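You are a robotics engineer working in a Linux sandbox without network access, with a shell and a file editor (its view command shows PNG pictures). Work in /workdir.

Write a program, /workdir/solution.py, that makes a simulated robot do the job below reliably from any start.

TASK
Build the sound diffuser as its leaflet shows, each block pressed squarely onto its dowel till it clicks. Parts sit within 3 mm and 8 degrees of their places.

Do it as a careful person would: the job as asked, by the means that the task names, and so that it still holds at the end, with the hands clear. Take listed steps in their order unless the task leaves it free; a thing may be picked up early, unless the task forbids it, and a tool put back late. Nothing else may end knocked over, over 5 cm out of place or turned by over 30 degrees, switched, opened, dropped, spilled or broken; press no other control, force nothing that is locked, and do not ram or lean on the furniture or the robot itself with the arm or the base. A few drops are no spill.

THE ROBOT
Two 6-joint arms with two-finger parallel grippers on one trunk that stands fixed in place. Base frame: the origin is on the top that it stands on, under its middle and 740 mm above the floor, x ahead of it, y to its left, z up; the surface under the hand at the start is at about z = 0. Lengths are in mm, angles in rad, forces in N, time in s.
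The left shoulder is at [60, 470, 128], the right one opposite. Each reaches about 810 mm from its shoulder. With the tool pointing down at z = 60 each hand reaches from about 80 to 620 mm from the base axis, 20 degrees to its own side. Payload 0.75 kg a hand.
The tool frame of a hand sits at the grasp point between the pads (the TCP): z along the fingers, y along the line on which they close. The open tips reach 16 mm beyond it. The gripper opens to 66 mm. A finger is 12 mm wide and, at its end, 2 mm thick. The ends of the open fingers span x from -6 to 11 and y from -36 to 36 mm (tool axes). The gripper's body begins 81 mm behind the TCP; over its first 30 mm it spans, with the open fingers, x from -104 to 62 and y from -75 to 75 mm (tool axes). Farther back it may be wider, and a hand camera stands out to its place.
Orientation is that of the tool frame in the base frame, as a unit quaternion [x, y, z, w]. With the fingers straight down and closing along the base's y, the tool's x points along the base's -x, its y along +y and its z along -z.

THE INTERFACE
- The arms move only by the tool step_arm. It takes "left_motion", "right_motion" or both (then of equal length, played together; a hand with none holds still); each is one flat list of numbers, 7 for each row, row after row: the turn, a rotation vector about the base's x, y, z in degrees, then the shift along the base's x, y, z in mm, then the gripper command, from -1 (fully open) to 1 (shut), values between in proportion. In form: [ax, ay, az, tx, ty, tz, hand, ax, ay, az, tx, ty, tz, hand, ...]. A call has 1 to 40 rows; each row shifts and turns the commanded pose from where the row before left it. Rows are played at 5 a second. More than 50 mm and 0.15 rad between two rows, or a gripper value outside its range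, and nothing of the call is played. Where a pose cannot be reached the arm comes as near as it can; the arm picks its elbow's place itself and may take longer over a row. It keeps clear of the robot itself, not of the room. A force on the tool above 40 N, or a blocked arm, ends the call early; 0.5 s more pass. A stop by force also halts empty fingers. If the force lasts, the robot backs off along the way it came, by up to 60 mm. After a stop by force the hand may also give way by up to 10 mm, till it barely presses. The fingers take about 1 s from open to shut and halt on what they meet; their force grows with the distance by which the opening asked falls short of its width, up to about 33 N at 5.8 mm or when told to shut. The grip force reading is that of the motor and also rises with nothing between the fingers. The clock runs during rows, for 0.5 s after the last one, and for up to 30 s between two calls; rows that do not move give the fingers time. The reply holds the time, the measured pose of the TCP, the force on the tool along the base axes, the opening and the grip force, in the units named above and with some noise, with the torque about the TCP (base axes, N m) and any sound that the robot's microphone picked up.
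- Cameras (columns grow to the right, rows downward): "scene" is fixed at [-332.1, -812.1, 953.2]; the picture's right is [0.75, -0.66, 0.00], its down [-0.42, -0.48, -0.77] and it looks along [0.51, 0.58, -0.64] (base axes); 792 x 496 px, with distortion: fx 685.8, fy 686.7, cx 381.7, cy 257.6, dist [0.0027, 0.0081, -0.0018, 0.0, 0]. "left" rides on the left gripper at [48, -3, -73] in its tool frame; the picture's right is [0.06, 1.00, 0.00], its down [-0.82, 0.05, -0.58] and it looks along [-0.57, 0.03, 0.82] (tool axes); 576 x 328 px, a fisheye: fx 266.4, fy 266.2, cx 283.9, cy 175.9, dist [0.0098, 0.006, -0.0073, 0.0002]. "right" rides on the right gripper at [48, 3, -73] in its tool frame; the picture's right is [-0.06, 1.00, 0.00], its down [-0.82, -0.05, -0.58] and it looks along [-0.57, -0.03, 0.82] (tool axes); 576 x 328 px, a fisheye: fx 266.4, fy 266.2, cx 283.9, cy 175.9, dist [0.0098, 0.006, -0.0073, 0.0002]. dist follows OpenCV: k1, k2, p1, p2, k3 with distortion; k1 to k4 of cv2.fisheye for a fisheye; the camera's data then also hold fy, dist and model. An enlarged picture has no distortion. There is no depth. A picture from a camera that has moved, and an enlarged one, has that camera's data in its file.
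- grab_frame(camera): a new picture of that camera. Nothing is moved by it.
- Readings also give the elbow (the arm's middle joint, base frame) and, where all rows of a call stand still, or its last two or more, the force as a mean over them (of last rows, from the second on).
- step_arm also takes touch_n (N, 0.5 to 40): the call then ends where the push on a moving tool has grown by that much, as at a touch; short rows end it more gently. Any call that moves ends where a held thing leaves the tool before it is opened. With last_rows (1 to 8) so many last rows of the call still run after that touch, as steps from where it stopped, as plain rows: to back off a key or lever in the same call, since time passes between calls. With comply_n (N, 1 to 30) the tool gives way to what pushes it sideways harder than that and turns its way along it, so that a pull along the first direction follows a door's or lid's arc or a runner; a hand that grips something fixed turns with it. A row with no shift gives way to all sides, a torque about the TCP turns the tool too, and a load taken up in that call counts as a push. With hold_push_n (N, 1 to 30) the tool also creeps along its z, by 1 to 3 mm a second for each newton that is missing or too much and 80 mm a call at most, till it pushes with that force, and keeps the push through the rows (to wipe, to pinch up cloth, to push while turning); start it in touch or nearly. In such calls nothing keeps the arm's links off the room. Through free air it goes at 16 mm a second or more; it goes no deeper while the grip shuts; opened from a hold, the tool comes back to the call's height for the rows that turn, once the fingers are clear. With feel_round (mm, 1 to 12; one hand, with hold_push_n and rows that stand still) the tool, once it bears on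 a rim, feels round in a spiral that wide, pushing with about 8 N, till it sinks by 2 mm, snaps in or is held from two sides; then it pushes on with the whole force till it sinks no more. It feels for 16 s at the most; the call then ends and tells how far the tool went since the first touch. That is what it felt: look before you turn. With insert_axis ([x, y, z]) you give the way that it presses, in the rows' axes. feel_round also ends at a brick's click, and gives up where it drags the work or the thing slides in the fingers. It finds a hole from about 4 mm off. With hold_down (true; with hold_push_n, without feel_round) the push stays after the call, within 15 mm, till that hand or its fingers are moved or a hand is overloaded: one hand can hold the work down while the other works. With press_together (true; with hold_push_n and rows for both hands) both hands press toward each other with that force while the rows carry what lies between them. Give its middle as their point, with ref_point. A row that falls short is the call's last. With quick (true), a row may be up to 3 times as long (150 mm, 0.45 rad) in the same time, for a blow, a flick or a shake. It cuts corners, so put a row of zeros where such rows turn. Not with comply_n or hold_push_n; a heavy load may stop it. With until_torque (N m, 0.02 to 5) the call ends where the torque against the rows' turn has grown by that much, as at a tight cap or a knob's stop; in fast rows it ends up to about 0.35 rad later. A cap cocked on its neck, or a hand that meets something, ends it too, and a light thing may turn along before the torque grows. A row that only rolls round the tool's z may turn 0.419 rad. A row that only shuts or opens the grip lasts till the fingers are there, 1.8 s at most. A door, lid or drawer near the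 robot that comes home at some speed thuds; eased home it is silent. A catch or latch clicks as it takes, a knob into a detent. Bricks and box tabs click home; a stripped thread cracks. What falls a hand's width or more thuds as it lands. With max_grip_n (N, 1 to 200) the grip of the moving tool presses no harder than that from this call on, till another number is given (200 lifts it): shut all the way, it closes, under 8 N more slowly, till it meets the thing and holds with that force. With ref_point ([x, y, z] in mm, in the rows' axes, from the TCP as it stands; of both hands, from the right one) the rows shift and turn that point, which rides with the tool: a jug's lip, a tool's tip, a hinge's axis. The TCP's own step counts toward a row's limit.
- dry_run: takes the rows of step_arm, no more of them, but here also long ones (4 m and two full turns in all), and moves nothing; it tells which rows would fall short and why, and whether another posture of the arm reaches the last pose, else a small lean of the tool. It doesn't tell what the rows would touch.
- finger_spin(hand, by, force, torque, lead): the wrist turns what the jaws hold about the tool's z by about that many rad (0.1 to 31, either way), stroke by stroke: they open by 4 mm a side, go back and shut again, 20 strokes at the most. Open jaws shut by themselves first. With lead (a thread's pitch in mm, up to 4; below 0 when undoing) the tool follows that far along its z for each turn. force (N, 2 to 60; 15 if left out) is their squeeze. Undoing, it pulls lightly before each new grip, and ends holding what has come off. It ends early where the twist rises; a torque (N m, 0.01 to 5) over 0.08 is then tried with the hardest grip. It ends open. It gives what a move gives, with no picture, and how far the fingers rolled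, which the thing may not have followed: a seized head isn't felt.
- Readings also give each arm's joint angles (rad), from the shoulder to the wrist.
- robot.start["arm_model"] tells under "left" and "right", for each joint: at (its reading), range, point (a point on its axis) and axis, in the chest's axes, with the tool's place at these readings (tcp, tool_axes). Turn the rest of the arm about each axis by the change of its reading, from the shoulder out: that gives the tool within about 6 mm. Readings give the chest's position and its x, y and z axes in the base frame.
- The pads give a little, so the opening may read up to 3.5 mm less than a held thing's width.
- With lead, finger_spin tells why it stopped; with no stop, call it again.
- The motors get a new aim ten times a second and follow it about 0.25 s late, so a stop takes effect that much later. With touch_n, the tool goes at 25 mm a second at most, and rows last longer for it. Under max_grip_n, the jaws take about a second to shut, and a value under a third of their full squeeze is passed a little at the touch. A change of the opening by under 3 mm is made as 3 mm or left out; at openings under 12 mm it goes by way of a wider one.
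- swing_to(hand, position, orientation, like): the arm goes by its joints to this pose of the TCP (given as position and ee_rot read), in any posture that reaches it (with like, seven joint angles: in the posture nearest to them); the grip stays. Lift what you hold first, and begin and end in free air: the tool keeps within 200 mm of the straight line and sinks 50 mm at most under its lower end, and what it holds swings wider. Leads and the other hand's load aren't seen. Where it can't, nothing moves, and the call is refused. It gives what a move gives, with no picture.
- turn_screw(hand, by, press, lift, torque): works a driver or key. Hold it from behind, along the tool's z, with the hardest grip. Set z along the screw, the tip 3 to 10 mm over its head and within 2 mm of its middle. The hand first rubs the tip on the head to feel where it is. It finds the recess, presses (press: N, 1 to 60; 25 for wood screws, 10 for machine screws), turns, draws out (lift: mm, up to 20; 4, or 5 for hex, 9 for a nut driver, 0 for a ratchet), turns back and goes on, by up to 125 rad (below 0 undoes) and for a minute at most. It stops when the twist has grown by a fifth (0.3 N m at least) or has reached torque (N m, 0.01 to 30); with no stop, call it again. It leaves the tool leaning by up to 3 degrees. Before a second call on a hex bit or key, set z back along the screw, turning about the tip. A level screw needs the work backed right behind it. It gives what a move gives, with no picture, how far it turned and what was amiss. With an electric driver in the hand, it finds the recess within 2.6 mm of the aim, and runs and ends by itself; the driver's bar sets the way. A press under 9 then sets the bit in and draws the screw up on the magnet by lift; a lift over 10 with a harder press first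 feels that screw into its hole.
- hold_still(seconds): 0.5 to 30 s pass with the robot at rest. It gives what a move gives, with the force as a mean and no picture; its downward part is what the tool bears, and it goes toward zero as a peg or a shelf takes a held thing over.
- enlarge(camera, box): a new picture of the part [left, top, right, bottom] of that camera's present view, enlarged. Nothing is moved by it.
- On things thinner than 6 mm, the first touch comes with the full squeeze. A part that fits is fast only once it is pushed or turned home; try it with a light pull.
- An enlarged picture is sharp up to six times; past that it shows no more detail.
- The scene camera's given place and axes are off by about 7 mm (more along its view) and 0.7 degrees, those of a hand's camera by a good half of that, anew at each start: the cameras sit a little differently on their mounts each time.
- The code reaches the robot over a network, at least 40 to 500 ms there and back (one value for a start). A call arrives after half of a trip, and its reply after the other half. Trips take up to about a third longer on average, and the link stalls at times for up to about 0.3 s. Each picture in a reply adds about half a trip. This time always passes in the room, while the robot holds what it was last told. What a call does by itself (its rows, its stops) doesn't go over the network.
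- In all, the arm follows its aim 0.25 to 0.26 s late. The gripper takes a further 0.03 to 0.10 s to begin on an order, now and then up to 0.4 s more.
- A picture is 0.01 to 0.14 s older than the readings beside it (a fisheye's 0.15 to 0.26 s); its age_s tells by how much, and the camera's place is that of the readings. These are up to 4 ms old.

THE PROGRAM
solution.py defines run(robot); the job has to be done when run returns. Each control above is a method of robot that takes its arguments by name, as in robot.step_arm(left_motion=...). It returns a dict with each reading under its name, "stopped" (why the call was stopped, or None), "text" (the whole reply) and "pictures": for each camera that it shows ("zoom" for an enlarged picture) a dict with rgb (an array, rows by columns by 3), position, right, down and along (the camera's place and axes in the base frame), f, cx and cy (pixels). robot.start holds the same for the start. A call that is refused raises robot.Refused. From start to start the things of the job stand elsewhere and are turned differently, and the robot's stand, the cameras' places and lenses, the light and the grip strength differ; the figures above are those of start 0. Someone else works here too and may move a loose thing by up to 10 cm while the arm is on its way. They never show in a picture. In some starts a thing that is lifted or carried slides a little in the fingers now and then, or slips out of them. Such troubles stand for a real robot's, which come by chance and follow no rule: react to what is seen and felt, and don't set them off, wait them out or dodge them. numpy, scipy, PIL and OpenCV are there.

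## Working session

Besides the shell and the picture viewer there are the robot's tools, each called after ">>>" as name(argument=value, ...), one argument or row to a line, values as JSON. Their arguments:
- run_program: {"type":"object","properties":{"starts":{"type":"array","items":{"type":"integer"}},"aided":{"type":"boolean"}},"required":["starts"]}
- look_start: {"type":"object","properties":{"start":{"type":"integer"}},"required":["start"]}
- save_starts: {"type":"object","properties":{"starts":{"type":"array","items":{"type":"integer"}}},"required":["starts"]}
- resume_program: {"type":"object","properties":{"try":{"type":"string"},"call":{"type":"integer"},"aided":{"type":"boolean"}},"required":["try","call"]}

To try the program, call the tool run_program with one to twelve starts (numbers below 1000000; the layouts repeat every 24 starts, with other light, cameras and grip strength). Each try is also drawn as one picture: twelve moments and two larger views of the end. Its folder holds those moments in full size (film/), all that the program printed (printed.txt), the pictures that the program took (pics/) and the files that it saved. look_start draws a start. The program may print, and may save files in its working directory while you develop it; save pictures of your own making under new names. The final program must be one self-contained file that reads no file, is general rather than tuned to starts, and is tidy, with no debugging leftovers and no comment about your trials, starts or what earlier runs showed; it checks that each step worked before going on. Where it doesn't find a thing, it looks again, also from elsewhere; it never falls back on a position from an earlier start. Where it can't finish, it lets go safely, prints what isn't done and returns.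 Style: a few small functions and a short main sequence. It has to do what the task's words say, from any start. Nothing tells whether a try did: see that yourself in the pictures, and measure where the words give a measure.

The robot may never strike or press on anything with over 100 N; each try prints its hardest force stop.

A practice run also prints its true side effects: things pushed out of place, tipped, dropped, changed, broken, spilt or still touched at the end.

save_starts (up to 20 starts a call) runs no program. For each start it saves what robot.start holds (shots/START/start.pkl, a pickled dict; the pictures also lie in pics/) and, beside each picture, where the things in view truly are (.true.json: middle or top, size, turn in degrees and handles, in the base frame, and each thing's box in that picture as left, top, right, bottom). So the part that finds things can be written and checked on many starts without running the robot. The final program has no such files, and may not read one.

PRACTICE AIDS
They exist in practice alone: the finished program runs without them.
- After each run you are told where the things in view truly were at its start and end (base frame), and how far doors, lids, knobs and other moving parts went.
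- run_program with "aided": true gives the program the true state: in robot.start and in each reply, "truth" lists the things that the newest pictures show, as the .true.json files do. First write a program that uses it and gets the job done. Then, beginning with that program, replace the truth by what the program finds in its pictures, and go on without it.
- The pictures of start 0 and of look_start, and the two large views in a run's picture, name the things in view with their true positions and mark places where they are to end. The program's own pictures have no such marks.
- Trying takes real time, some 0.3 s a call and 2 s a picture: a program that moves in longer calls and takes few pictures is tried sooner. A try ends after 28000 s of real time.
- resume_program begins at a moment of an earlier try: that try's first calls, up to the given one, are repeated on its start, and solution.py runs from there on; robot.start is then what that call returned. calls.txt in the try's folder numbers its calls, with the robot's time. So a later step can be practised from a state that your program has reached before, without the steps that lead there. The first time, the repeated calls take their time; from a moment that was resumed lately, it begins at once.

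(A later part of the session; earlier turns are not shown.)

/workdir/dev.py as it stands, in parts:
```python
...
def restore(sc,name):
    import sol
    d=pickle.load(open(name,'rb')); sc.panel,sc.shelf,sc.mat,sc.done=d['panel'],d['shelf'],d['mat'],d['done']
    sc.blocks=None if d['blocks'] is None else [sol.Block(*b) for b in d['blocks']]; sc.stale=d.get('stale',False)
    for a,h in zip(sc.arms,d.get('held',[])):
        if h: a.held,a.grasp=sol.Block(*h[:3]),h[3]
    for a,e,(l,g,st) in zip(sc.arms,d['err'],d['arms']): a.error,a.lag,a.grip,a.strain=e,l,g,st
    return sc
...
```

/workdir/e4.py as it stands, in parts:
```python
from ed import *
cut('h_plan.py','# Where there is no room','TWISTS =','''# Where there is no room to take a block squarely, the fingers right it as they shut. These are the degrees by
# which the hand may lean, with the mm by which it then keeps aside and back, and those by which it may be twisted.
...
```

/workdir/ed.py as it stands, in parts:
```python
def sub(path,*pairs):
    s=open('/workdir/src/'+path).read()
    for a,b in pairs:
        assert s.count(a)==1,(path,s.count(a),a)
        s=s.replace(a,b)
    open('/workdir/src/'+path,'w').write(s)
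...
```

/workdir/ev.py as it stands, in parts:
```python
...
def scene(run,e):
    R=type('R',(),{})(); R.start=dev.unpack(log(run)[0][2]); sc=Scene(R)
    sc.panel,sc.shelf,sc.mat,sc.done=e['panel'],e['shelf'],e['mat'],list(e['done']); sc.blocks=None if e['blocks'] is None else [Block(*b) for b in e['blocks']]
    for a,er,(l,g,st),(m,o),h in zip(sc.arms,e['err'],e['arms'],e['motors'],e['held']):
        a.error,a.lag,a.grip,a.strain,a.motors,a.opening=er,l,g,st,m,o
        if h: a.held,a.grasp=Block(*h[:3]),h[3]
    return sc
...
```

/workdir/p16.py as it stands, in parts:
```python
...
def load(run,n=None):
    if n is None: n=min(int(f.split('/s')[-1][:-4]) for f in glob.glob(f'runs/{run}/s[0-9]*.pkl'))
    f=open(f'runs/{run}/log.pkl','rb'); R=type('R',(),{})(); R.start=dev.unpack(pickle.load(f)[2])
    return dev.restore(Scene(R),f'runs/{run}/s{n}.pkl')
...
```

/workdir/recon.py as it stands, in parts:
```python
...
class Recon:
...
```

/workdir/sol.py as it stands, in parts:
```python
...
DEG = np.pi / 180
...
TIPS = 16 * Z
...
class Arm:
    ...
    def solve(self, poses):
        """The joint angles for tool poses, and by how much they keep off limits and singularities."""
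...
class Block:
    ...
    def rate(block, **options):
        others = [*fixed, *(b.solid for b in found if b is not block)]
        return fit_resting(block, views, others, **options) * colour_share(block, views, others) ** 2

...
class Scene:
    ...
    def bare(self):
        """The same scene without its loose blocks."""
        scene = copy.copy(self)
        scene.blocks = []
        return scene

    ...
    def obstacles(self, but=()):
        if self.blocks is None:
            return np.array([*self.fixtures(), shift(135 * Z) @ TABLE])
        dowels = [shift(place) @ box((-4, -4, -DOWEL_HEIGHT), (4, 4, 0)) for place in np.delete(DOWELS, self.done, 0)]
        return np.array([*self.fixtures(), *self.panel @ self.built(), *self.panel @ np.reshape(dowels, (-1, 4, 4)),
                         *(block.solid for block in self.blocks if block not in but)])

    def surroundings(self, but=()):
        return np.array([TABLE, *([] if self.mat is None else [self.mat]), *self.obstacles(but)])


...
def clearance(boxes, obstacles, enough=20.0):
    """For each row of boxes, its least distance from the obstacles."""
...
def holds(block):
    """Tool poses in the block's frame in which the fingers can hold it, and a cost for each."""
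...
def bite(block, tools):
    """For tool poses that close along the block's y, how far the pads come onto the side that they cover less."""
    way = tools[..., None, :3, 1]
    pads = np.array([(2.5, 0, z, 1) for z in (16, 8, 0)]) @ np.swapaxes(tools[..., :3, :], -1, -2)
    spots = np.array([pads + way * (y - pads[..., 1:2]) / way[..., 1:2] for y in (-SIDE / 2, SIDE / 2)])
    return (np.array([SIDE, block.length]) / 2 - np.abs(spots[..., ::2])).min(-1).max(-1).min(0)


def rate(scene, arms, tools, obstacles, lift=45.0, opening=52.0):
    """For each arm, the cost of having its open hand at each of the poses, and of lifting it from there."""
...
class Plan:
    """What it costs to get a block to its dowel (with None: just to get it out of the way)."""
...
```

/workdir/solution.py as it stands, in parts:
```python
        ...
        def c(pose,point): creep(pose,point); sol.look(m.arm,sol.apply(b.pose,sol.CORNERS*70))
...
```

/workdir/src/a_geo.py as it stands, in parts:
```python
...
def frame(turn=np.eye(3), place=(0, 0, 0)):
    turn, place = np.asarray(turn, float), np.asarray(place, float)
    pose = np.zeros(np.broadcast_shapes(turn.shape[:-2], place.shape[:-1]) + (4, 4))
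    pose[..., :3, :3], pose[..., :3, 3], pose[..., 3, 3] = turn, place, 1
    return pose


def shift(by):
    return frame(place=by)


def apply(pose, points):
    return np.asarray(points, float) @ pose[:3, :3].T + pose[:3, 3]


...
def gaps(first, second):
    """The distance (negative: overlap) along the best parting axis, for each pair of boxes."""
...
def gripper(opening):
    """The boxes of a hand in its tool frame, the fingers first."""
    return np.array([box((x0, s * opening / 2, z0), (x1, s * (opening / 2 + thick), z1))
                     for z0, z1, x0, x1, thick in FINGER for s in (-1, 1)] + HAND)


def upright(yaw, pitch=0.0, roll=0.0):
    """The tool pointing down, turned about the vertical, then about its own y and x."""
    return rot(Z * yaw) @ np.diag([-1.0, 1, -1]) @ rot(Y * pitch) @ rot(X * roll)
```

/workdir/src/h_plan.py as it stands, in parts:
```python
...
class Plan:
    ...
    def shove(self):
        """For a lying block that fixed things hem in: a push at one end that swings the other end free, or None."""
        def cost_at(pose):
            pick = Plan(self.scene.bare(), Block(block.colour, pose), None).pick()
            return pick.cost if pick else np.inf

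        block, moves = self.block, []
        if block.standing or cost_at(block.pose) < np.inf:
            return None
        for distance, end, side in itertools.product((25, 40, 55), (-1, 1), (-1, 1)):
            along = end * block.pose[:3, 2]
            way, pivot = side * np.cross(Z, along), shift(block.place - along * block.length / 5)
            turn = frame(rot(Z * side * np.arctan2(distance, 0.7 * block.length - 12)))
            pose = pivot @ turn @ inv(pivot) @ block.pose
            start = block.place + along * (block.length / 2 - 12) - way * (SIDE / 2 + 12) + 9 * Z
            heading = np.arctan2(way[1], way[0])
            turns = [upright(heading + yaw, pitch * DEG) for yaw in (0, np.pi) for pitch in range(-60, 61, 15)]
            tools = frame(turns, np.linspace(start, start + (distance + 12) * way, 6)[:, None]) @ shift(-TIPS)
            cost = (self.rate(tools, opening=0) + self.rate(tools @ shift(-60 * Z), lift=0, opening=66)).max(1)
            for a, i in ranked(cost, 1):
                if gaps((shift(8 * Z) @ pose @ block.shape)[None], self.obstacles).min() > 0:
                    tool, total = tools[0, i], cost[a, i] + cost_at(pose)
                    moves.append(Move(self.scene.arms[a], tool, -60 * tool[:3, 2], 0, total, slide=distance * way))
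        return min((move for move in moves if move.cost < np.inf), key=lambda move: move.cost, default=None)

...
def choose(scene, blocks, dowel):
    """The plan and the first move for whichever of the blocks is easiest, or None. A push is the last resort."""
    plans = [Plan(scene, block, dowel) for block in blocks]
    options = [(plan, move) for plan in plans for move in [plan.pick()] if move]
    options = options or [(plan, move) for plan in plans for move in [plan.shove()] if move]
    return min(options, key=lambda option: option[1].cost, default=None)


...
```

```bash
cd /workdir; cat > /tmp/a.py <<'EOF'
import sys; sys.path.insert(0,'/workdir')
from recon import *; import dev,time,p16
r=Recon('027_start73'); sc=dev.restore(r.sc,'runs/027_start73/s1.pkl'); block=sc.blocks[0]; self=Plan(sc,block,None)
print(block.pose[:3,:3].T.round(2).tolist())
def cost_at(pose):
    pick = Plan(self.scene.bare(), Block(block.colour, pose), None).pick()
    return (pick.cost,pick.margin) if pick else np.inf
for distance, end, side in itertools.product((15,25, 40, 55), (-1, 1), (-1, 1)):
    along = end * block.pose[:3, 2]
    way, pivot = side * np.cross(Z, along), shift(block.place - along * block.length / 5)
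    if way[0]<0: continue
    turn = frame(rot(Z * side * np.arctan2(distance, 0.7 * block.length - 12)))
    pose = pivot @ turn @ inv(pivot) @ block.pose
    start = block.place + along * (block.length / 2 - 12) - way * (SIDE / 2 + 12) + 9 * Z
    heading = np.arctan2(way[1], way[0])
    turns = [upright(heading + yaw, pitch * DEG) for yaw in (0, np.pi) for pitch in range(-60, 61, 15)]
    tools = frame(turns, np.linspace(start, start + (distance + 12) * way, 6)[:, None]) @ shift(-TIPS)
    c1,c2=self.rate(tools, opening=0).max(1).min(),self.rate(tools @ shift(-60 * Z), lift=0, opening=66).max(1).min()
    print(distance,along,c1,c2,gaps((shift(8 * Z) @ pose @ block.shape)[None], self.obstacles).min(),pose[:3,3],cost_at(pose))
EOF
python3 /tmp/a.py
```

```text
[[-0.27, -0.01, -0.96], [-0.96, 0.1, 0.27], [0.1, 0.99, -0.03]]
15 [-0.1 -1.   0. ] 0.04002800379947272 0.02741556778080393 4.1999930751094245 [ 534.5 -290.8   27.9] inf
15 [ 0.1  1.  -0. ] inf 0.9653751493886054 4.39171689122776 [ 534.4 -291.9   27.9] inf
25 [-0.1 -1.   0. ] 0.10966227112321512 0.02741556778080393 3.0006296289742895 [ 537.5 -290.2   27.9] inf
25 [ 0.1  1.  -0. ] inf 0.9653751493886054 2.96933680993023 [ 537.2 -293.1   27.9] (np.float64(5.045398335206142), np.float64(4.826094117874677))
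40 [-0.1 -1.   0. ] 0.3640078759194041 0.10966227112321503 1.380030135047762 [ 541.3 -288.8   27.9] inf
40 [ 0.1  1.  -0. ] inf inf -3.4239357407191022 [ 540.7 -295.3   27.9] (np.float64(1.5367426213947308), np.float64(5.88740262839829))
55 [-0.1 -1.   0. ] 1.4593197911812879 0.14440990692221814 -4.751877746424654 [ 544.2 -287.1   27.9] inf
55 [ 0.1  1.  -0. ] inf inf -9.373501405029003 [ 543.2 -297.4   27.9] (np.float64(2.0433517624559006), np.float64(6.848327925722493))
```

```bash
cd /workdir; python3 - <<'EOF'
import sys; sys.path.insert(0,'/workdir')
from ed import *
sub('h_plan.py',("""            heading = np.arctan2(way[1], way[0])
            turns = [upright(heading + yaw, pitch * DEG) for yaw in (0, np.pi) for pitch in range(-60, 61, 15)]
            tools = frame(turns, np.linspace(start, start + (distance + 12) * way, 6)[:, None]) @ shift(-TIPS)
""","""            tools = frame(turns, np.linspace(start, start + (distance + 12) * way, 6)[:, None]) @ shift(-TIPS)
            tools = tools[:, clearance(tools[0, :, None] @ gripper(0), [block.solid]) > 3]
"""),("""        block, moves = self.block, []
""","""        block, moves = self.block, []
        turns = [upright(yaw * DEG, pitch * DEG) for yaw in range(0, 360, 30) for pitch in range(-60, 61, 15)]
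"""),("(25, 40, 55), (-1, 1)","(25, 35, 50), (-1, 1)"))
EOF
./build.sh; cat > /tmp/a.py <<'EOF'
import sys; sys.path.insert(0,'/workdir')
from recon import *; import dev,time,p16
r=Recon('027_start73'); sc=dev.restore(r.sc,'runs/027_start73/s1.pkl')
for sc,b in ((sc,sc.blocks[0]),(s2:=p16.load('025_start41',136),[b for b in s2.blocks if b.colour=='black'][-1])):
    t=time.time(); c=choose(sc,[b],None); m=c and c[1]; print(m and (m.arm.side,m.cost,m.slide,m.tool[:3,3],m.tool[:3,:3].T.round(2).tolist()),time.time()-t)
EOF
python3 /tmp/a.py; sed -n 1099,1101p runs/027_start73/calls.txt
```

```text
None 5.929622173309326
('right', np.float64(9.607561413878106), array([24.8,  3.4, -0. ]), array([ 487.9, -196.5,   48.3]), [[-0.71, 0.0, -0.71], [0.0, 1.0, 0.0], [0.71, 0.0, -0.71]]) 5.793151140213013
1099 1625.4 s step_arm
1100 1630.2 s step_arm
1101 1630.3 s enlarge
```

```bash
cd /workdir; cat > /tmp/a.py <<'EOF'
import sys; sys.path.insert(0,'/workdir')
from recon import *; import dev,time,p16,draw
r=Recon('027_start73'); sc=dev.restore(r.sc,'runs/027_start73/s1.pkl'); block=sc.blocks[0]; self=Plan(sc,block,None)
turns = [upright(yaw * DEG, pitch * DEG) for yaw in range(0, 360, 30) for pitch in range(-60, 61, 15)]
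print(apply(sc.panel@BOARD,CORNERS)[1::2])
for inset in (12,25,35):
  for distance in (25,):
    along = block.pose[:3, 2]; way=-np.cross(Z, along)
    start = block.place + along * (block.length / 2 - inset) - way * (SIDE / 2 + 12) + 9 * Z
    tools = frame(turns, np.linspace(start, start + (distance + 12) * way, 6)[:, None]) @ shift(-TIPS)
    tools = tools[:, clearance(tools[0, :, None] @ gripper(0), [block.solid]) > 3]
    c=clearance(tools[:,:,None]@gripper(0),self.obstacles).min(0); sp=np.array([sc.arms[0].solve(t)[1] for t in tools]).min(0)
    c2=self.rate(tools @ shift(-60 * Z), lift=0, opening=66).max(1).min(0)
    print(inset,start,len(c))
    for i in np.argsort(-c)[:6]: print('  %.1f %.2f %.1f'%(c[i],sp[i],c2[i]),tools[0,i,:3,:3].T.round(2).tolist(),[round(float(clearance(tools[:,i,None]@gripper(0),[o]).min()),1) for o in self.obstacles[5:9]])
EOF
python3 /tmp/a.py
```

```text
[[ 492.7  -49.8   26.6]
 [ 480.7 -239.5   26.1]
 [ 223.2  -32.9   26.1]
 [ 211.3 -222.5   25.6]]
12 [ 499.8 -244.9   35.5] 52
  -5.5 -0.98 inf [[-0.43, -0.25, -0.87], [-0.5, 0.87, 0.0], [0.75, 0.43, -0.5]] [20.0, 20.0, 20.0, 7.2]
  -6.2 0.36 inf [[0.43, 0.75, 0.5], [0.87, -0.5, 0.0], [0.25, 0.43, -0.87]] [-6.2, 20.0, -31.2, 13.6]
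  -7.0 0.36 inf [[0.97, -0.0, 0.26], [-0.0, -1.0, 0.0], [0.26, -0.0, -0.97]] [-3.6, 20.0, -7.0, 13.8]
  -7.1 0.36 inf [[-0.43, -0.75, -0.5], [-0.87, 0.5, 0.0], [0.25, 0.43, -0.87]] [-7.1, 20.0, -29.8, 13.6]
  -11.0 0.14 inf [[0.0, 0.87, -0.5], [1.0, -0.0, 0.0], [-0.0, -0.5, -0.87]] [-11.0, 11.0, -60.3, 12.4]
  -15.9 -0.24 inf [[-0.61, -0.35, -0.71], [-0.5, 0.87, 0.0], [0.61, 0.35, -0.71]] [12.6, 20.0, 19.4, 8.4]
25 [ 498.5 -257.8   36. ] 52
  7.4 -0.91 inf [[-0.43, -0.25, -0.87], [-0.5, 0.87, 0.0], [0.75, 0.43, -0.5]] [20.0, 20.0, 20.0, 18.8]
  -3.1 -0.22 inf [[-0.61, -0.35, -0.71], [-0.5, 0.87, 0.0], [0.61, 0.35, -0.71]] [14.0, 20.0, 20.0, 18.9]
  -4.5 -0.22 inf [[0.61, 0.35, 0.71], [0.5, -0.87, 0.0], [0.61, 0.35, -0.71]] [15.2, 20.0, 18.8, 18.9]
  -4.9 0.36 inf [[0.43, 0.75, 0.5], [0.87, -0.5, 0.0], [0.25, 0.43, -0.87]] [-4.9, 20.0, -29.8, 20.0]
  -5.6 0.34 inf [[0.97, -0.0, 0.26], [-0.0, -1.0, 0.0], [0.26, -0.0, -0.97]] [-2.3, 20.0, -5.6, 14.4]
  -5.8 0.36 inf [[-0.43, -0.75, -0.5], [-0.87, 0.5, 0.0], [0.25, 0.43, -0.87]] [-5.8, 20.0, -28.4, 20.0]
35 [ 497.6 -267.8   36.3] 50
  17.2 -0.86 inf [[-0.43, -0.25, -0.87], [-0.5, 0.87, 0.0], [0.75, 0.43, -0.5]] [20.0, 20.0, 20.0, 20.0]
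  6.9 -0.20 inf [[-0.61, -0.35, -0.71], [-0.5, 0.87, 0.0], [0.61, 0.35, -0.71]] [15.0, 20.0, 20.0, 20.0]
  4.5 -0.20 inf [[0.61, 0.35, 0.71], [0.5, -0.87, 0.0], [0.61, 0.35, -0.71]] [16.2, 20.0, 19.9, 20.0]
  0.4 0.06 0.3 [[0.75, 0.43, 0.5], [0.5, -0.87, 0.0], [0.43, 0.25, -0.87]] [4.5, 20.0, 4.4, 20.0]
  -3.9 0.37 inf [[0.43, 0.75, 0.5], [0.87, -0.5, 0.0], [0.25, 0.43, -0.87]] [-3.9, 20.0, -28.7, 20.0]
  -4.5 0.32 1.2 [[0.97, -0.0, 0.26], [-0.0, -1.0, 0.0], [0.26, -0.0, -0.97]] [-1.3, 20.0, -4.5, 20.0]
```

```bash
cd /workdir; cat > /tmp/a.py <<'EOF'
import sys; sys.path.insert(0,'/workdir')
from recon import *; import dev,time,p16,draw
r=Recon('027_start73'); sc=dev.restore(r.sc,'runs/027_start73/s1.pkl'); b=sc.blocks[0]; obs=sc.surroundings(but=[b]); arm=sc.arms[0]
H,ex=holds(b); res=[]; Q=b.pose@QUARTERS[:,None]
for twist in (0,-12,-24,-34,-42,-50,12,24,34,42,50):
  for lean in range(-36,37,6):
    for aside in (-3,0,3):
     for back in (-8,-4,0,4,8,12,16):
      tools=Q@H@frame(rot(X*lean*DEG))@shift((0,aside,-back))
      tools[...,:3,:3]=rot(Z*twist*DEG)@tools[...,:3,:3]
      bt=bite(b,inv(Q)@tools); ok=(bt>=4)&(tools[...,2,2]<-.3)&(tools[...,0,2]>.15); T=tools[ok]; bt=bt[ok]
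      if not len(T): continue
      sp=arm.solve(T)[1]; T,bt=T[sp>-.05],bt[sp>-.05]
      if not len(T): continue
      for op in (58,66):
        G=T[:,None]@gripper(op); c=clearance(G,obs,12); j=c>-3
        if j.any():
          own=clearance(G[j],[b.solid]); res+=[(min(x,o),x,o,twist,lean,aside,back,op,k,t) for x,o,k,t in zip(c[j],own,bt[j],T[j])]
res.sort(key=lambda r:-r[0])
for r in res[:14]:
    T=r[-1]; print(np.round(r[:-1],1),T[:3,3],T[:3,1:3].T.round(2).tolist(),round(float(arm.solve(T)[1]),2))
EOF
time python3 /tmp/a.py
```

```text
[ -0.4   2.   -0.4 -34.    0.    3.    4.   66.    8.8] [ 523.4 -337.1   34.6] [[-0.74, 0.62, 0.27], [0.44, 0.74, -0.51]] 0.44
[ -0.4   0.1  -0.4 -34.    0.    3.    8.   66.    5.4] [ 523.7 -340.6   36.6] [[-0.74, 0.62, 0.27], [0.44, 0.74, -0.51]] 0.45
[ -0.4   1.9  -0.4 -34.    0.    3.   -8.   66.   11. ] [ 522.8 -326.8   28.5] [[-0.74, 0.62, 0.27], [0.44, 0.74, -0.51]] 0.4
[ -0.4   3.9  -0.4 -34.    0.    3.   -4.   66.   13. ] [ 523.  -330.3   30.5] [[-0.74, 0.62, 0.27], [0.44, 0.74, -0.51]] 0.42
[ -0.4   3.9  -0.4 -34.    0.    3.    0.   66.   12.3] [ 523.2 -333.7   32.6] [[-0.74, 0.62, 0.27], [0.44, 0.74, -0.51]] 0.43
[ -0.4  -0.4   3.6 -24.    0.    3.   -4.   66.   13. ] [ 523.  -330.3   30.5] [[-0.83, 0.48, 0.27], [0.3, 0.81, -0.51]] 0.57
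[ -0.4  -0.4  -0.4 -24.    0.    3.   -4.   58.   13. ] [ 523.  -330.3   30.5] [[-0.83, 0.48, 0.27], [0.3, 0.81, -0.51]] 0.57
[ -0.7  -0.7   1.  -24.    6.    3.   -8.   66.   12.9] [ 523.6 -326.7   28.1] [[-0.8, 0.56, 0.22], [0.38, 0.75, -0.53]] 0.51
[ -0.8   0.1  -0.8 -42.   -6.    3.   -8.   66.   10.3] [ 522.  -327.1   28.9] [[-0.7, 0.64, 0.32], [0.46, 0.75, -0.48]] 0.32
[ -0.9  -0.9   1.3 -34.   -6.    3.   12.   66.    4.8] [ 525.1 -344.4   38.4] [[-0.78, 0.54, 0.32], [0.36, 0.8, -0.48]] 0.55
[ -0.9  -0.9   2.2 -24.    0.    3.   -8.   66.   14.1] [ 522.8 -326.8   28.5] [[-0.83, 0.48, 0.27], [0.3, 0.81, -0.51]] 0.57
[ -1.   -1.    1.8 -34.   -6.    3.    8.   66.    8. ] [ 524.5 -340.9   36.5] [[-0.78, 0.54, 0.32], [0.36, 0.8, -0.48]] 0.54
[ -1.1  -1.1   2.2 -34.   -6.    3.    4.   66.   11.2] [ 523.9 -337.4   34.6] [[-0.78, 0.54, 0.32], [0.36, 0.8, -0.48]] 0.53
[ -1.2  -1.2  -0.9 -34.   -6.    3.    0.   58.   14.4] [ 523.3 -334.    32.7] [[-0.78, 0.54, 0.32], [0.36, 0.8, -0.48]] 0.52
real	0m18.259s
user	0m18.068s
sys	0m0.102s
```

```bash
cd /workdir; ls; wc -l src/*.py sol.py; cat build.sh
```

```text
__pycache__
adv.pkl
build.sh
cal1.py
cal2.py
cal3.py
cal4.py
cal5.py
dev.py
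draw.py
e1.py
e2.py
e3.py
e4.py
e5.py
ed.py
ev.py
exp.py
geo.py
harvest.py
k1.py
k2.py
k3.py
k4.py
kin.py
lay.py
layouts.pkl
m1.py
p1.py
p10.py
p11.py
p12.py
p13.py
p14.py
p15.py
p16.py
p17.py
p18.py
p19.py
p2.py
p3.py
p4.py
p5.py
p6.py
p7.py
p8.py
p9.py
pics
plot.py
ps.sh
q1.py
q2.py
q3.py
q4.py
q5.py
q6.py
q7.py
q8.py
q9.py
r1.py
r10.py
r11.py
r12.py
r13.py
r14.py
r15.py
r16.py
r2.py
r3.py
r4.py
r5.py
r6.py
r7.py
r8.py
r9.py
recon.py
resume.txt
runs
shots
show.py
sol.py
sol017.py
sol019.py
sol024.py
sol027.py
solution.py
src
src_016
src_017
src_019
src_024
src_027
st.py
start0
t1.py
t2.py
t3.py
tab.py
true_views.pkl
u1.py
u2.py
u3.py
u4.py
u5.py
u6.py
u7.py
u8.py
v1.py
v2.py
v3.py
wrapper.py
   124 src/a_geo.py
   168 src/b_arm.py
   166 src/c_view.py
   110 src/d_panel.py
   189 src/e_blocks.py
   186 src/f_world.py
   212 src/g_survey.py
   260 src/h_plan.py
   330 src/i_work.py
  1745 sol.py
  3490 total
#!/bin/bash
cat src/[a-z]_*.py > sol.py
```

```bash
cd /workdir; cat src/a_geo.py src/b_arm.py
```

```text
"""Builds the sound diffuser: fifteen blocks pressed onto the dowels of a panel."""
import copy
import itertools
from contextlib import contextmanager, suppress
from dataclasses import dataclass
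from functools import cached_property
from operator import itemgetter

import cv2
import numpy as np
from scipy.ndimage import gaussian_filter1d, maximum_filter
from scipy.optimize import least_squares
from scipy.sparse.csgraph import dijkstra
from scipy.spatial.transform import Rotation

# The leaflet: its view from above, with the FRONT label below the last row, and its steps.
PLAN = ["red yellow black white teal", "white black teal red yellow", "teal white yellow black red"]
LENGTH = {"white": 30.0, "yellow": 50.0, "teal": 70.0, "red": 90.0, "black": 110.0}
SIDE, PITCH = 44.0, 46.0

# The panel's frame lies on the tip of its middle dowel, with y toward the back.
DOWELS = np.array([[(i - 2) * PITCH, (1 - j) * PITCH, 0.0] for j in range(3) for i in range(5)])
COLOURS = " ".join(PLAN).split()
DOWEL_HEIGHT, MAT = 13.5, 9.0
X, Y, Z = np.eye(3)
DEG = np.pi / 180


class Trouble(Exception):
    """A step did not work."""


# ---------------------------------------------------------------- geometry

def rot(vector):
    return Rotation.from_rotvec(np.array(vector, float)).as_matrix()


def rotvec(matrix):
    return Rotation.from_matrix(matrix).as_rotvec()


def frame(turn=np.eye(3), place=(0, 0, 0)):
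    turn, place = np.asarray(turn, float), np.asarray(place, float)
    pose = np.zeros(np.broadcast_shapes(turn.shape[:-2], place.shape[:-1]) + (4, 4))
    pose[..., :3, :3], pose[..., :3, 3], pose[..., 3, 3] = turn, place, 1
    return pose


def shift(by):
    return frame(place=by)


def apply(pose, points):
    return np.asarray(points, float) @ pose[:3, :3].T + pose[:3, 3]


def nudge(pose, step):
    """The pose turned about its own origin by step[:3] and shifted by step[3:]."""
    return frame(rot(step[:3]) @ pose[:3, :3], pose[:3, 3] + step[3:])


def between(a, b):
    """The step with which nudge takes pose a to pose b."""
    return np.r_[rotvec(b[:3, :3] @ a[:3, :3].T), b[:3, 3] - a[:3, 3]]


def angle_about(axis, u, v):
    return np.arctan2(np.cross(u, v) @ axis, np.sum(u * v, -1) - (u @ axis) * (v @ axis))


inv, norm = np.linalg.inv, np.linalg.norm


def box(low, high):
    """A box is the map of the cube [-1, 1]^3 onto it, so that poses apply to it by @."""
    low, high = np.array(low, float), np.array(high, float)
    return frame(np.diag(np.abs(high - low) / 2), (low + high) / 2)


def gaps(first, second):
    """The distance (negative: overlap) along the best parting axis, for each pair of boxes."""
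    a, b = first[..., :, None, :3, :], second[:, :3, :]
    ua, ub = (np.swapaxes(m[..., :3] / norm(m[..., :3], axis=-2, keepdims=True), -1, -2) for m in (a, b))
    ua, ub = np.broadcast_arrays(ua, ub)
    crossed = np.cross(ua[..., :, None, :], ub[..., None, :, :]).reshape(ua.shape[:-2] + (9, 3))
    axes = np.concatenate([ua, ub, crossed], -2)
    size = norm(axes, axis=-1)
    gap = (np.abs(axes @ (a[..., 3:] - b[..., 3:]))[..., 0]
           - np.abs(axes @ a[..., :3]).sum(-1) - np.abs(axes @ b[..., :3]).sum(-1))
    return np.where(size > 1e-3, gap / np.maximum(size, 1e-3), -np.inf).max(-1)


def hidden(eye, points, boxes):
    """Which of the points lie in or behind one of the boxes, seen from the eye."""
    result = np.zeros(len(points), bool)
    for back in inv(np.reshape(boxes, (-1, 4, 4))):
        start = apply(back, eye)
        ray = apply(back, points) - start + 1e-12
        low, high = (-1 - start) / ray, (1 - start) / ray
        enter, leave = np.minimum(low, high).max(1), np.maximum(low, high).min(1)
        result |= (enter < leave) & (enter < 1) & (leave > 0)
    return result


# Slices of a finger: z from, z to, x from, x to, thickness.
FINGER = [(16.5, 11, -5, 10, 4), (11, 5, -7, 11, 6), (5, 0, -9, 13, 8), (0, -8, -12, 15, 10.5), (-8, -20, -17, 17, 14),
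          (-20, -28, -21, 20, 15.6), (-28, -38, -25, 23, 17.6), (-38, -72, -30, 28, 20)]
HAND = [box((-22, -77, -101), (28, 77, -70)), box((20, -11, -96), (63, 11, -76)),
        box((-118, -27, -138), (-66, 27, -83)), box((-70, -20, -132), (-20, 20, -100)),
        box((-36, -26, -138), (25, 26, -80)), box((-36, -36, -228), (36, 36, -130))]
TIPS = 16 * Z


def gripper(opening):
    """The boxes of a hand in its tool frame, the fingers first."""
    return np.array([box((x0, s * opening / 2, z0), (x1, s * (opening / 2 + thick), z1))
                     for z0, z1, x0, x1, thick in FINGER for s in (-1, 1)] + HAND)


def upright(yaw, pitch=0.0, roll=0.0):
    """The tool pointing down, turned about the vertical, then about its own y and x."""
    return rot(Z * yaw) @ np.diag([-1.0, 1, -1]) @ rot(Y * pitch) @ rot(X * roll)


# ---------------------------------------------------------------- arms

JOINTS = [0, 1, 3, 4, 5, 6]
PLAY = np.array([4.8, 10.5, 3.5, 1.3, 2.5, 2.5]) * 1e-3     # half the dead band of each joint, rad
SAG = np.array([0, 0.055, 0.01, 0.17, 0.17, 0]) * 1e-3      # rad for each mm of the hand's lever
STIFFNESS = np.array([60, 265, 227, 12, 40, 12]) * 1e3      # N mm for each rad
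STILL = [0.0] * 6


class Arm:
    """One arm. Poses and joint angles are true ones; `error` tells how the readings differ."""

    def __init__(self, robot, side):
        self.robot, self.side = robot, side
        self.sign = 1 if side == "left" else -1
        model, chest = robot.start["arm_model"][side], np.array(robot.start["chest position"], float)
        self.at, self.range = np.array(model["at"])[JOINTS], np.array(model["range"])[JOINTS]
        self.point, axis = np.array(model["point"])[JOINTS] + chest, np.array(model["axis"])[JOINTS]
        self.axis = axis / norm(axis, axis=1, keepdims=True)
        self.tool = frame(rot(rotvec(np.array(model["tool_axes"]).T)), np.array(model["tcp"]) + chest)
        self.error = np.zeros(18)       # joint offsets, then steps of the arm's foot and of its camera
        self.lag = np.zeros(6)          # where each joint stands in its dead band, -1 to 1
        self.strain = np.zeros(6)       # how far each joint is commanded beyond its place, to press
        self.grip = -1.0
        self.held = self.grasp = None   # the block in the fingers and its pose in the tool's frame
        self.clicked = False
        self.read(robot.start)
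        self.mount = inv(self.nominal(self.motors)) @ camera_pose(robot.start["pictures"][side])

    def links(self, q):
        """For rows of joint angles, the motion of each link from the model's posture."""
        q = np.atleast_2d(q)
        turns = rot((self.axis * (q - self.at)[..., None]).reshape(-1, 3)).reshape(len(q), 6, 3, 3)
        steps = frame(turns, self.point - np.einsum("njab,jb->nja", turns, self.point))
        return np.stack(list(itertools.accumulate(steps.swapaxes(0, 1), np.matmul)), 1)

    def nominal(self, q):
        return (self.links(q)[:, 5] @ self.tool).reshape(np.shape(q)[:-1] + (4, 4))

    @property
    def foot(self):
        return nudge(shift(self.point[0]), self.error[6:12]) @ shift(-self.point[0])

    def forward(self, q):
        return self.foot @ self.nominal(q)

    def jacobian(self, q, tool_point=(0, 0, 0)):
        links = self.links(q)[0]
        axes = np.einsum("jab,jb->ja", links[:, :3, :3], self.axis)
        points = np.einsum("jab,jb->ja", links[:, :3, :3], self.point) + links[:, :3, 3]
        return np.c_[axes, np.cross(axes, apply(links[5] @ self.tool, tool_point) - points)].T

    def solve(self, poses):
        """The joint angles for tool poses, and by how much they keep off limits and singularities."""
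        motion = inv(self.foot) @ np.reshape(poses, (-1, 4, 4)) @ inv(self.tool)
        a, (shoulder, elbow, wrist) = self.axis, self.point[[1, 2, 4]]
        aim = motion[:, :3, :3] @ wrist + motion[:, :3, 3] - shoulder
        upper, fore = elbow - shoulder, wrist - elbow
        bend = np.arccos(np.clip((np.sum(aim ** 2, 1) - upper @ upper - fore @ fore)
                                 / (2 * norm(upper) * norm(fore)), -1, 1))
        d = np.zeros((len(aim), 6))
        about = lambda j: rot(a[j] * d[:, j:j + 1])
        d[:, 0] = angle_about(a[0], wrist - shoulder, aim)
        d[:, 2] = bend - angle_about(a[2], upper, fore)
        d[:, 1] = angle_about(a[1], upper + about(2) @ fore, np.einsum("nab,na->nb", about(0), aim))
        rest = (about(0) @ about(1) @ about(2)).swapaxes(1, 2) @ motion[:, :3, :3]
        flex = np.arccos(np.clip(rest @ a[5] @ a[3], -1, 1))
        d[:, 4] = flex - np.arccos(a[3] @ a[5])
        d[:, 3] = angle_about(a[3], about(4) @ a[5], rest @ a[5])
        d[:, 5] = angle_about(a[5], a[4], (about(3) @ about(4)).swapaxes(1, 2) @ rest @ a[4])
        q = (self.at + d + np.pi) % (2 * np.pi) - np.pi
        spare = np.c_[q - self.range[:, 0] - 0.1, self.range[:, 1] - q - 0.1, bend - 0.25, flex - 0.3,
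                      2.0 - np.abs(q[:, 3])].min(1)
        return (q, spare) if np.ndim(poses) > 2 else (q[0], spare[0])

    def read(self, reply):
        """Takes the joint angles from a reply, sharpened by its finer reading of the tool's place."""
        side = self.side
        q = np.array(reply[side + "_joint angles"])[JOINTS]
        told = frame(Rotation.from_quat(reply[side + "_ee_rot"]).as_matrix(), reply[side + "_position"])
        weight = np.repeat([1, 0.006], 3)
        self.motors = q + np.linalg.lstsq(np.r_[self.jacobian(q) * weight[:, None], np.eye(6)],
                                          np.r_[between(self.nominal(q), told) * weight, np.zeros(6)], rcond=None)[0]
        self.opening = reply[side + "_finger_gap"]
        self.clicked |= any(word in str(reply.get("heard")) for word in ("snap", "click"))
        self.reply = reply

    @property
    def q(self):
        return self.motors + self.error[:6]

    @property
    def pose(self):
        return self.forward(self.q)

    @property
    def askew(self):
        """Whether the held block does not lie flat on the pads."""
        return self.opening > SIDE + 0.5 or np.abs(self.grasp[1, :3]).max() < np.cos(2.5 * DEG)

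    @property
    def push(self):
        """The force on the tool, with the joints' friction in it."""
        return np.array(self.reply[self.side + "_ft_force"], float)

    def aim(self, q, lag):
        """The pose to command so that the arm, with its sag and friction, comes to rest at q."""
        lever = -self.jacobian(q, (0, 0, -130))[5]
        return self.nominal(q - self.error[:6] - SAG * lever + PLAY * lag + self.strain)

    def follow(self, path):
        """Plays one row for each posture of the path, then one that stands still."""
        rows, q, last = [], self.q, self.aim(self.q, self.lag)
        for step in path:
            self.lag = np.where(np.abs(step - q) > 4e-4, np.sign(step - q), self.lag)
            q, pose = step, self.aim(step, self.lag)
            row, last = between(last, pose), pose
            parts = int(max(norm(row[:3]) / 0.148, norm(row[3:]) / 49)) + 1
            rows += [[*row[:3] / DEG / parts, *row[3:] / parts]] * parts
        self.play(rows + [STILL])

    def press(self, force, point, count=3):
        """Changes the force with which a point of the tool bears on what it touches."""
        strain = self.jacobian(self.q, point)[3:].T @ force / STIFFNESS
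        poses = []
        for self.strain in np.linspace(self.strain, strain, count + 1):
            poses.append(self.aim(self.q, self.lag))
        self.play([between(a, b) / np.repeat([DEG, 1], 3) for a, b in zip(poses, poses[1:])] + [STILL] * 2)

    def play(self, rows):
        for first in range(0, len(rows), 40):
            motion = [float(v) for row in rows[first:first + 40] for v in (*row, self.grip)]
            self.read(self.robot.step_arm(**{self.side + "_motion": motion}))
            if self.reply["stopped"]:
                self.strain = np.zeros(6)
                raise Trouble("the %s arm %s" % (self.side, self.reply["stopped"]))

    def swing_path(self, start, end, pace=40.0):
        """Postures along the straight way in joint space, easing in and out."""
        poses = self.forward(np.linspace(start, end, 13))
        steps = np.array([between(a, b) for a, b in zip(poses, poses[1:])])
        turn, reach = norm(steps.reshape(-1, 2, 3), axis=2).max(0)
        count = int(1.2 * len(steps) * max(reach / pace, turn / 0.14)) + 1
        t = np.arange(1, count + 1)[:, None] / count
        return start + (end - start) * (t - 0.06 * np.sin(2 * np.pi * t))

    def line(self, end, pace=12.0):
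        """Takes the tool straight to the pose."""
        step = between(self.pose, end)
        count = int(max(norm(step[3:]) / pace, norm(step[:3]) / 0.08)) + 1
        q, spare = self.solve(np.array([nudge(self.pose, step * i / count) for i in range(1, count + 1)]))
        if spare.min() < -0.09:
            raise Trouble("the %s arm cannot reach that far" % self.side)
        self.follow(q)

    def creep(self, pose, point):
        """A small step to the pose. The big joints do not turn back for a trifle; the wrist makes up for it."""
        move = self.solve(pose)[0] - self.q
        stay = (move * self.lag < 0) & (np.abs(move) < 3e-3) & (np.arange(6) < 3)
        jacobian = self.jacobian(self.q, point) * np.repeat([80, 1], 3)[:, None]
        move[~stay] = np.linalg.lstsq(jacobian[:, ~stay], jacobian @ move, rcond=None)[0]
        self.follow([self.q + move * ~stay])

    def fingers(self, opening):
        self.grip = float(np.clip(1 - opening / 33, -1, 1))
        self.play([STILL] * 3)
```

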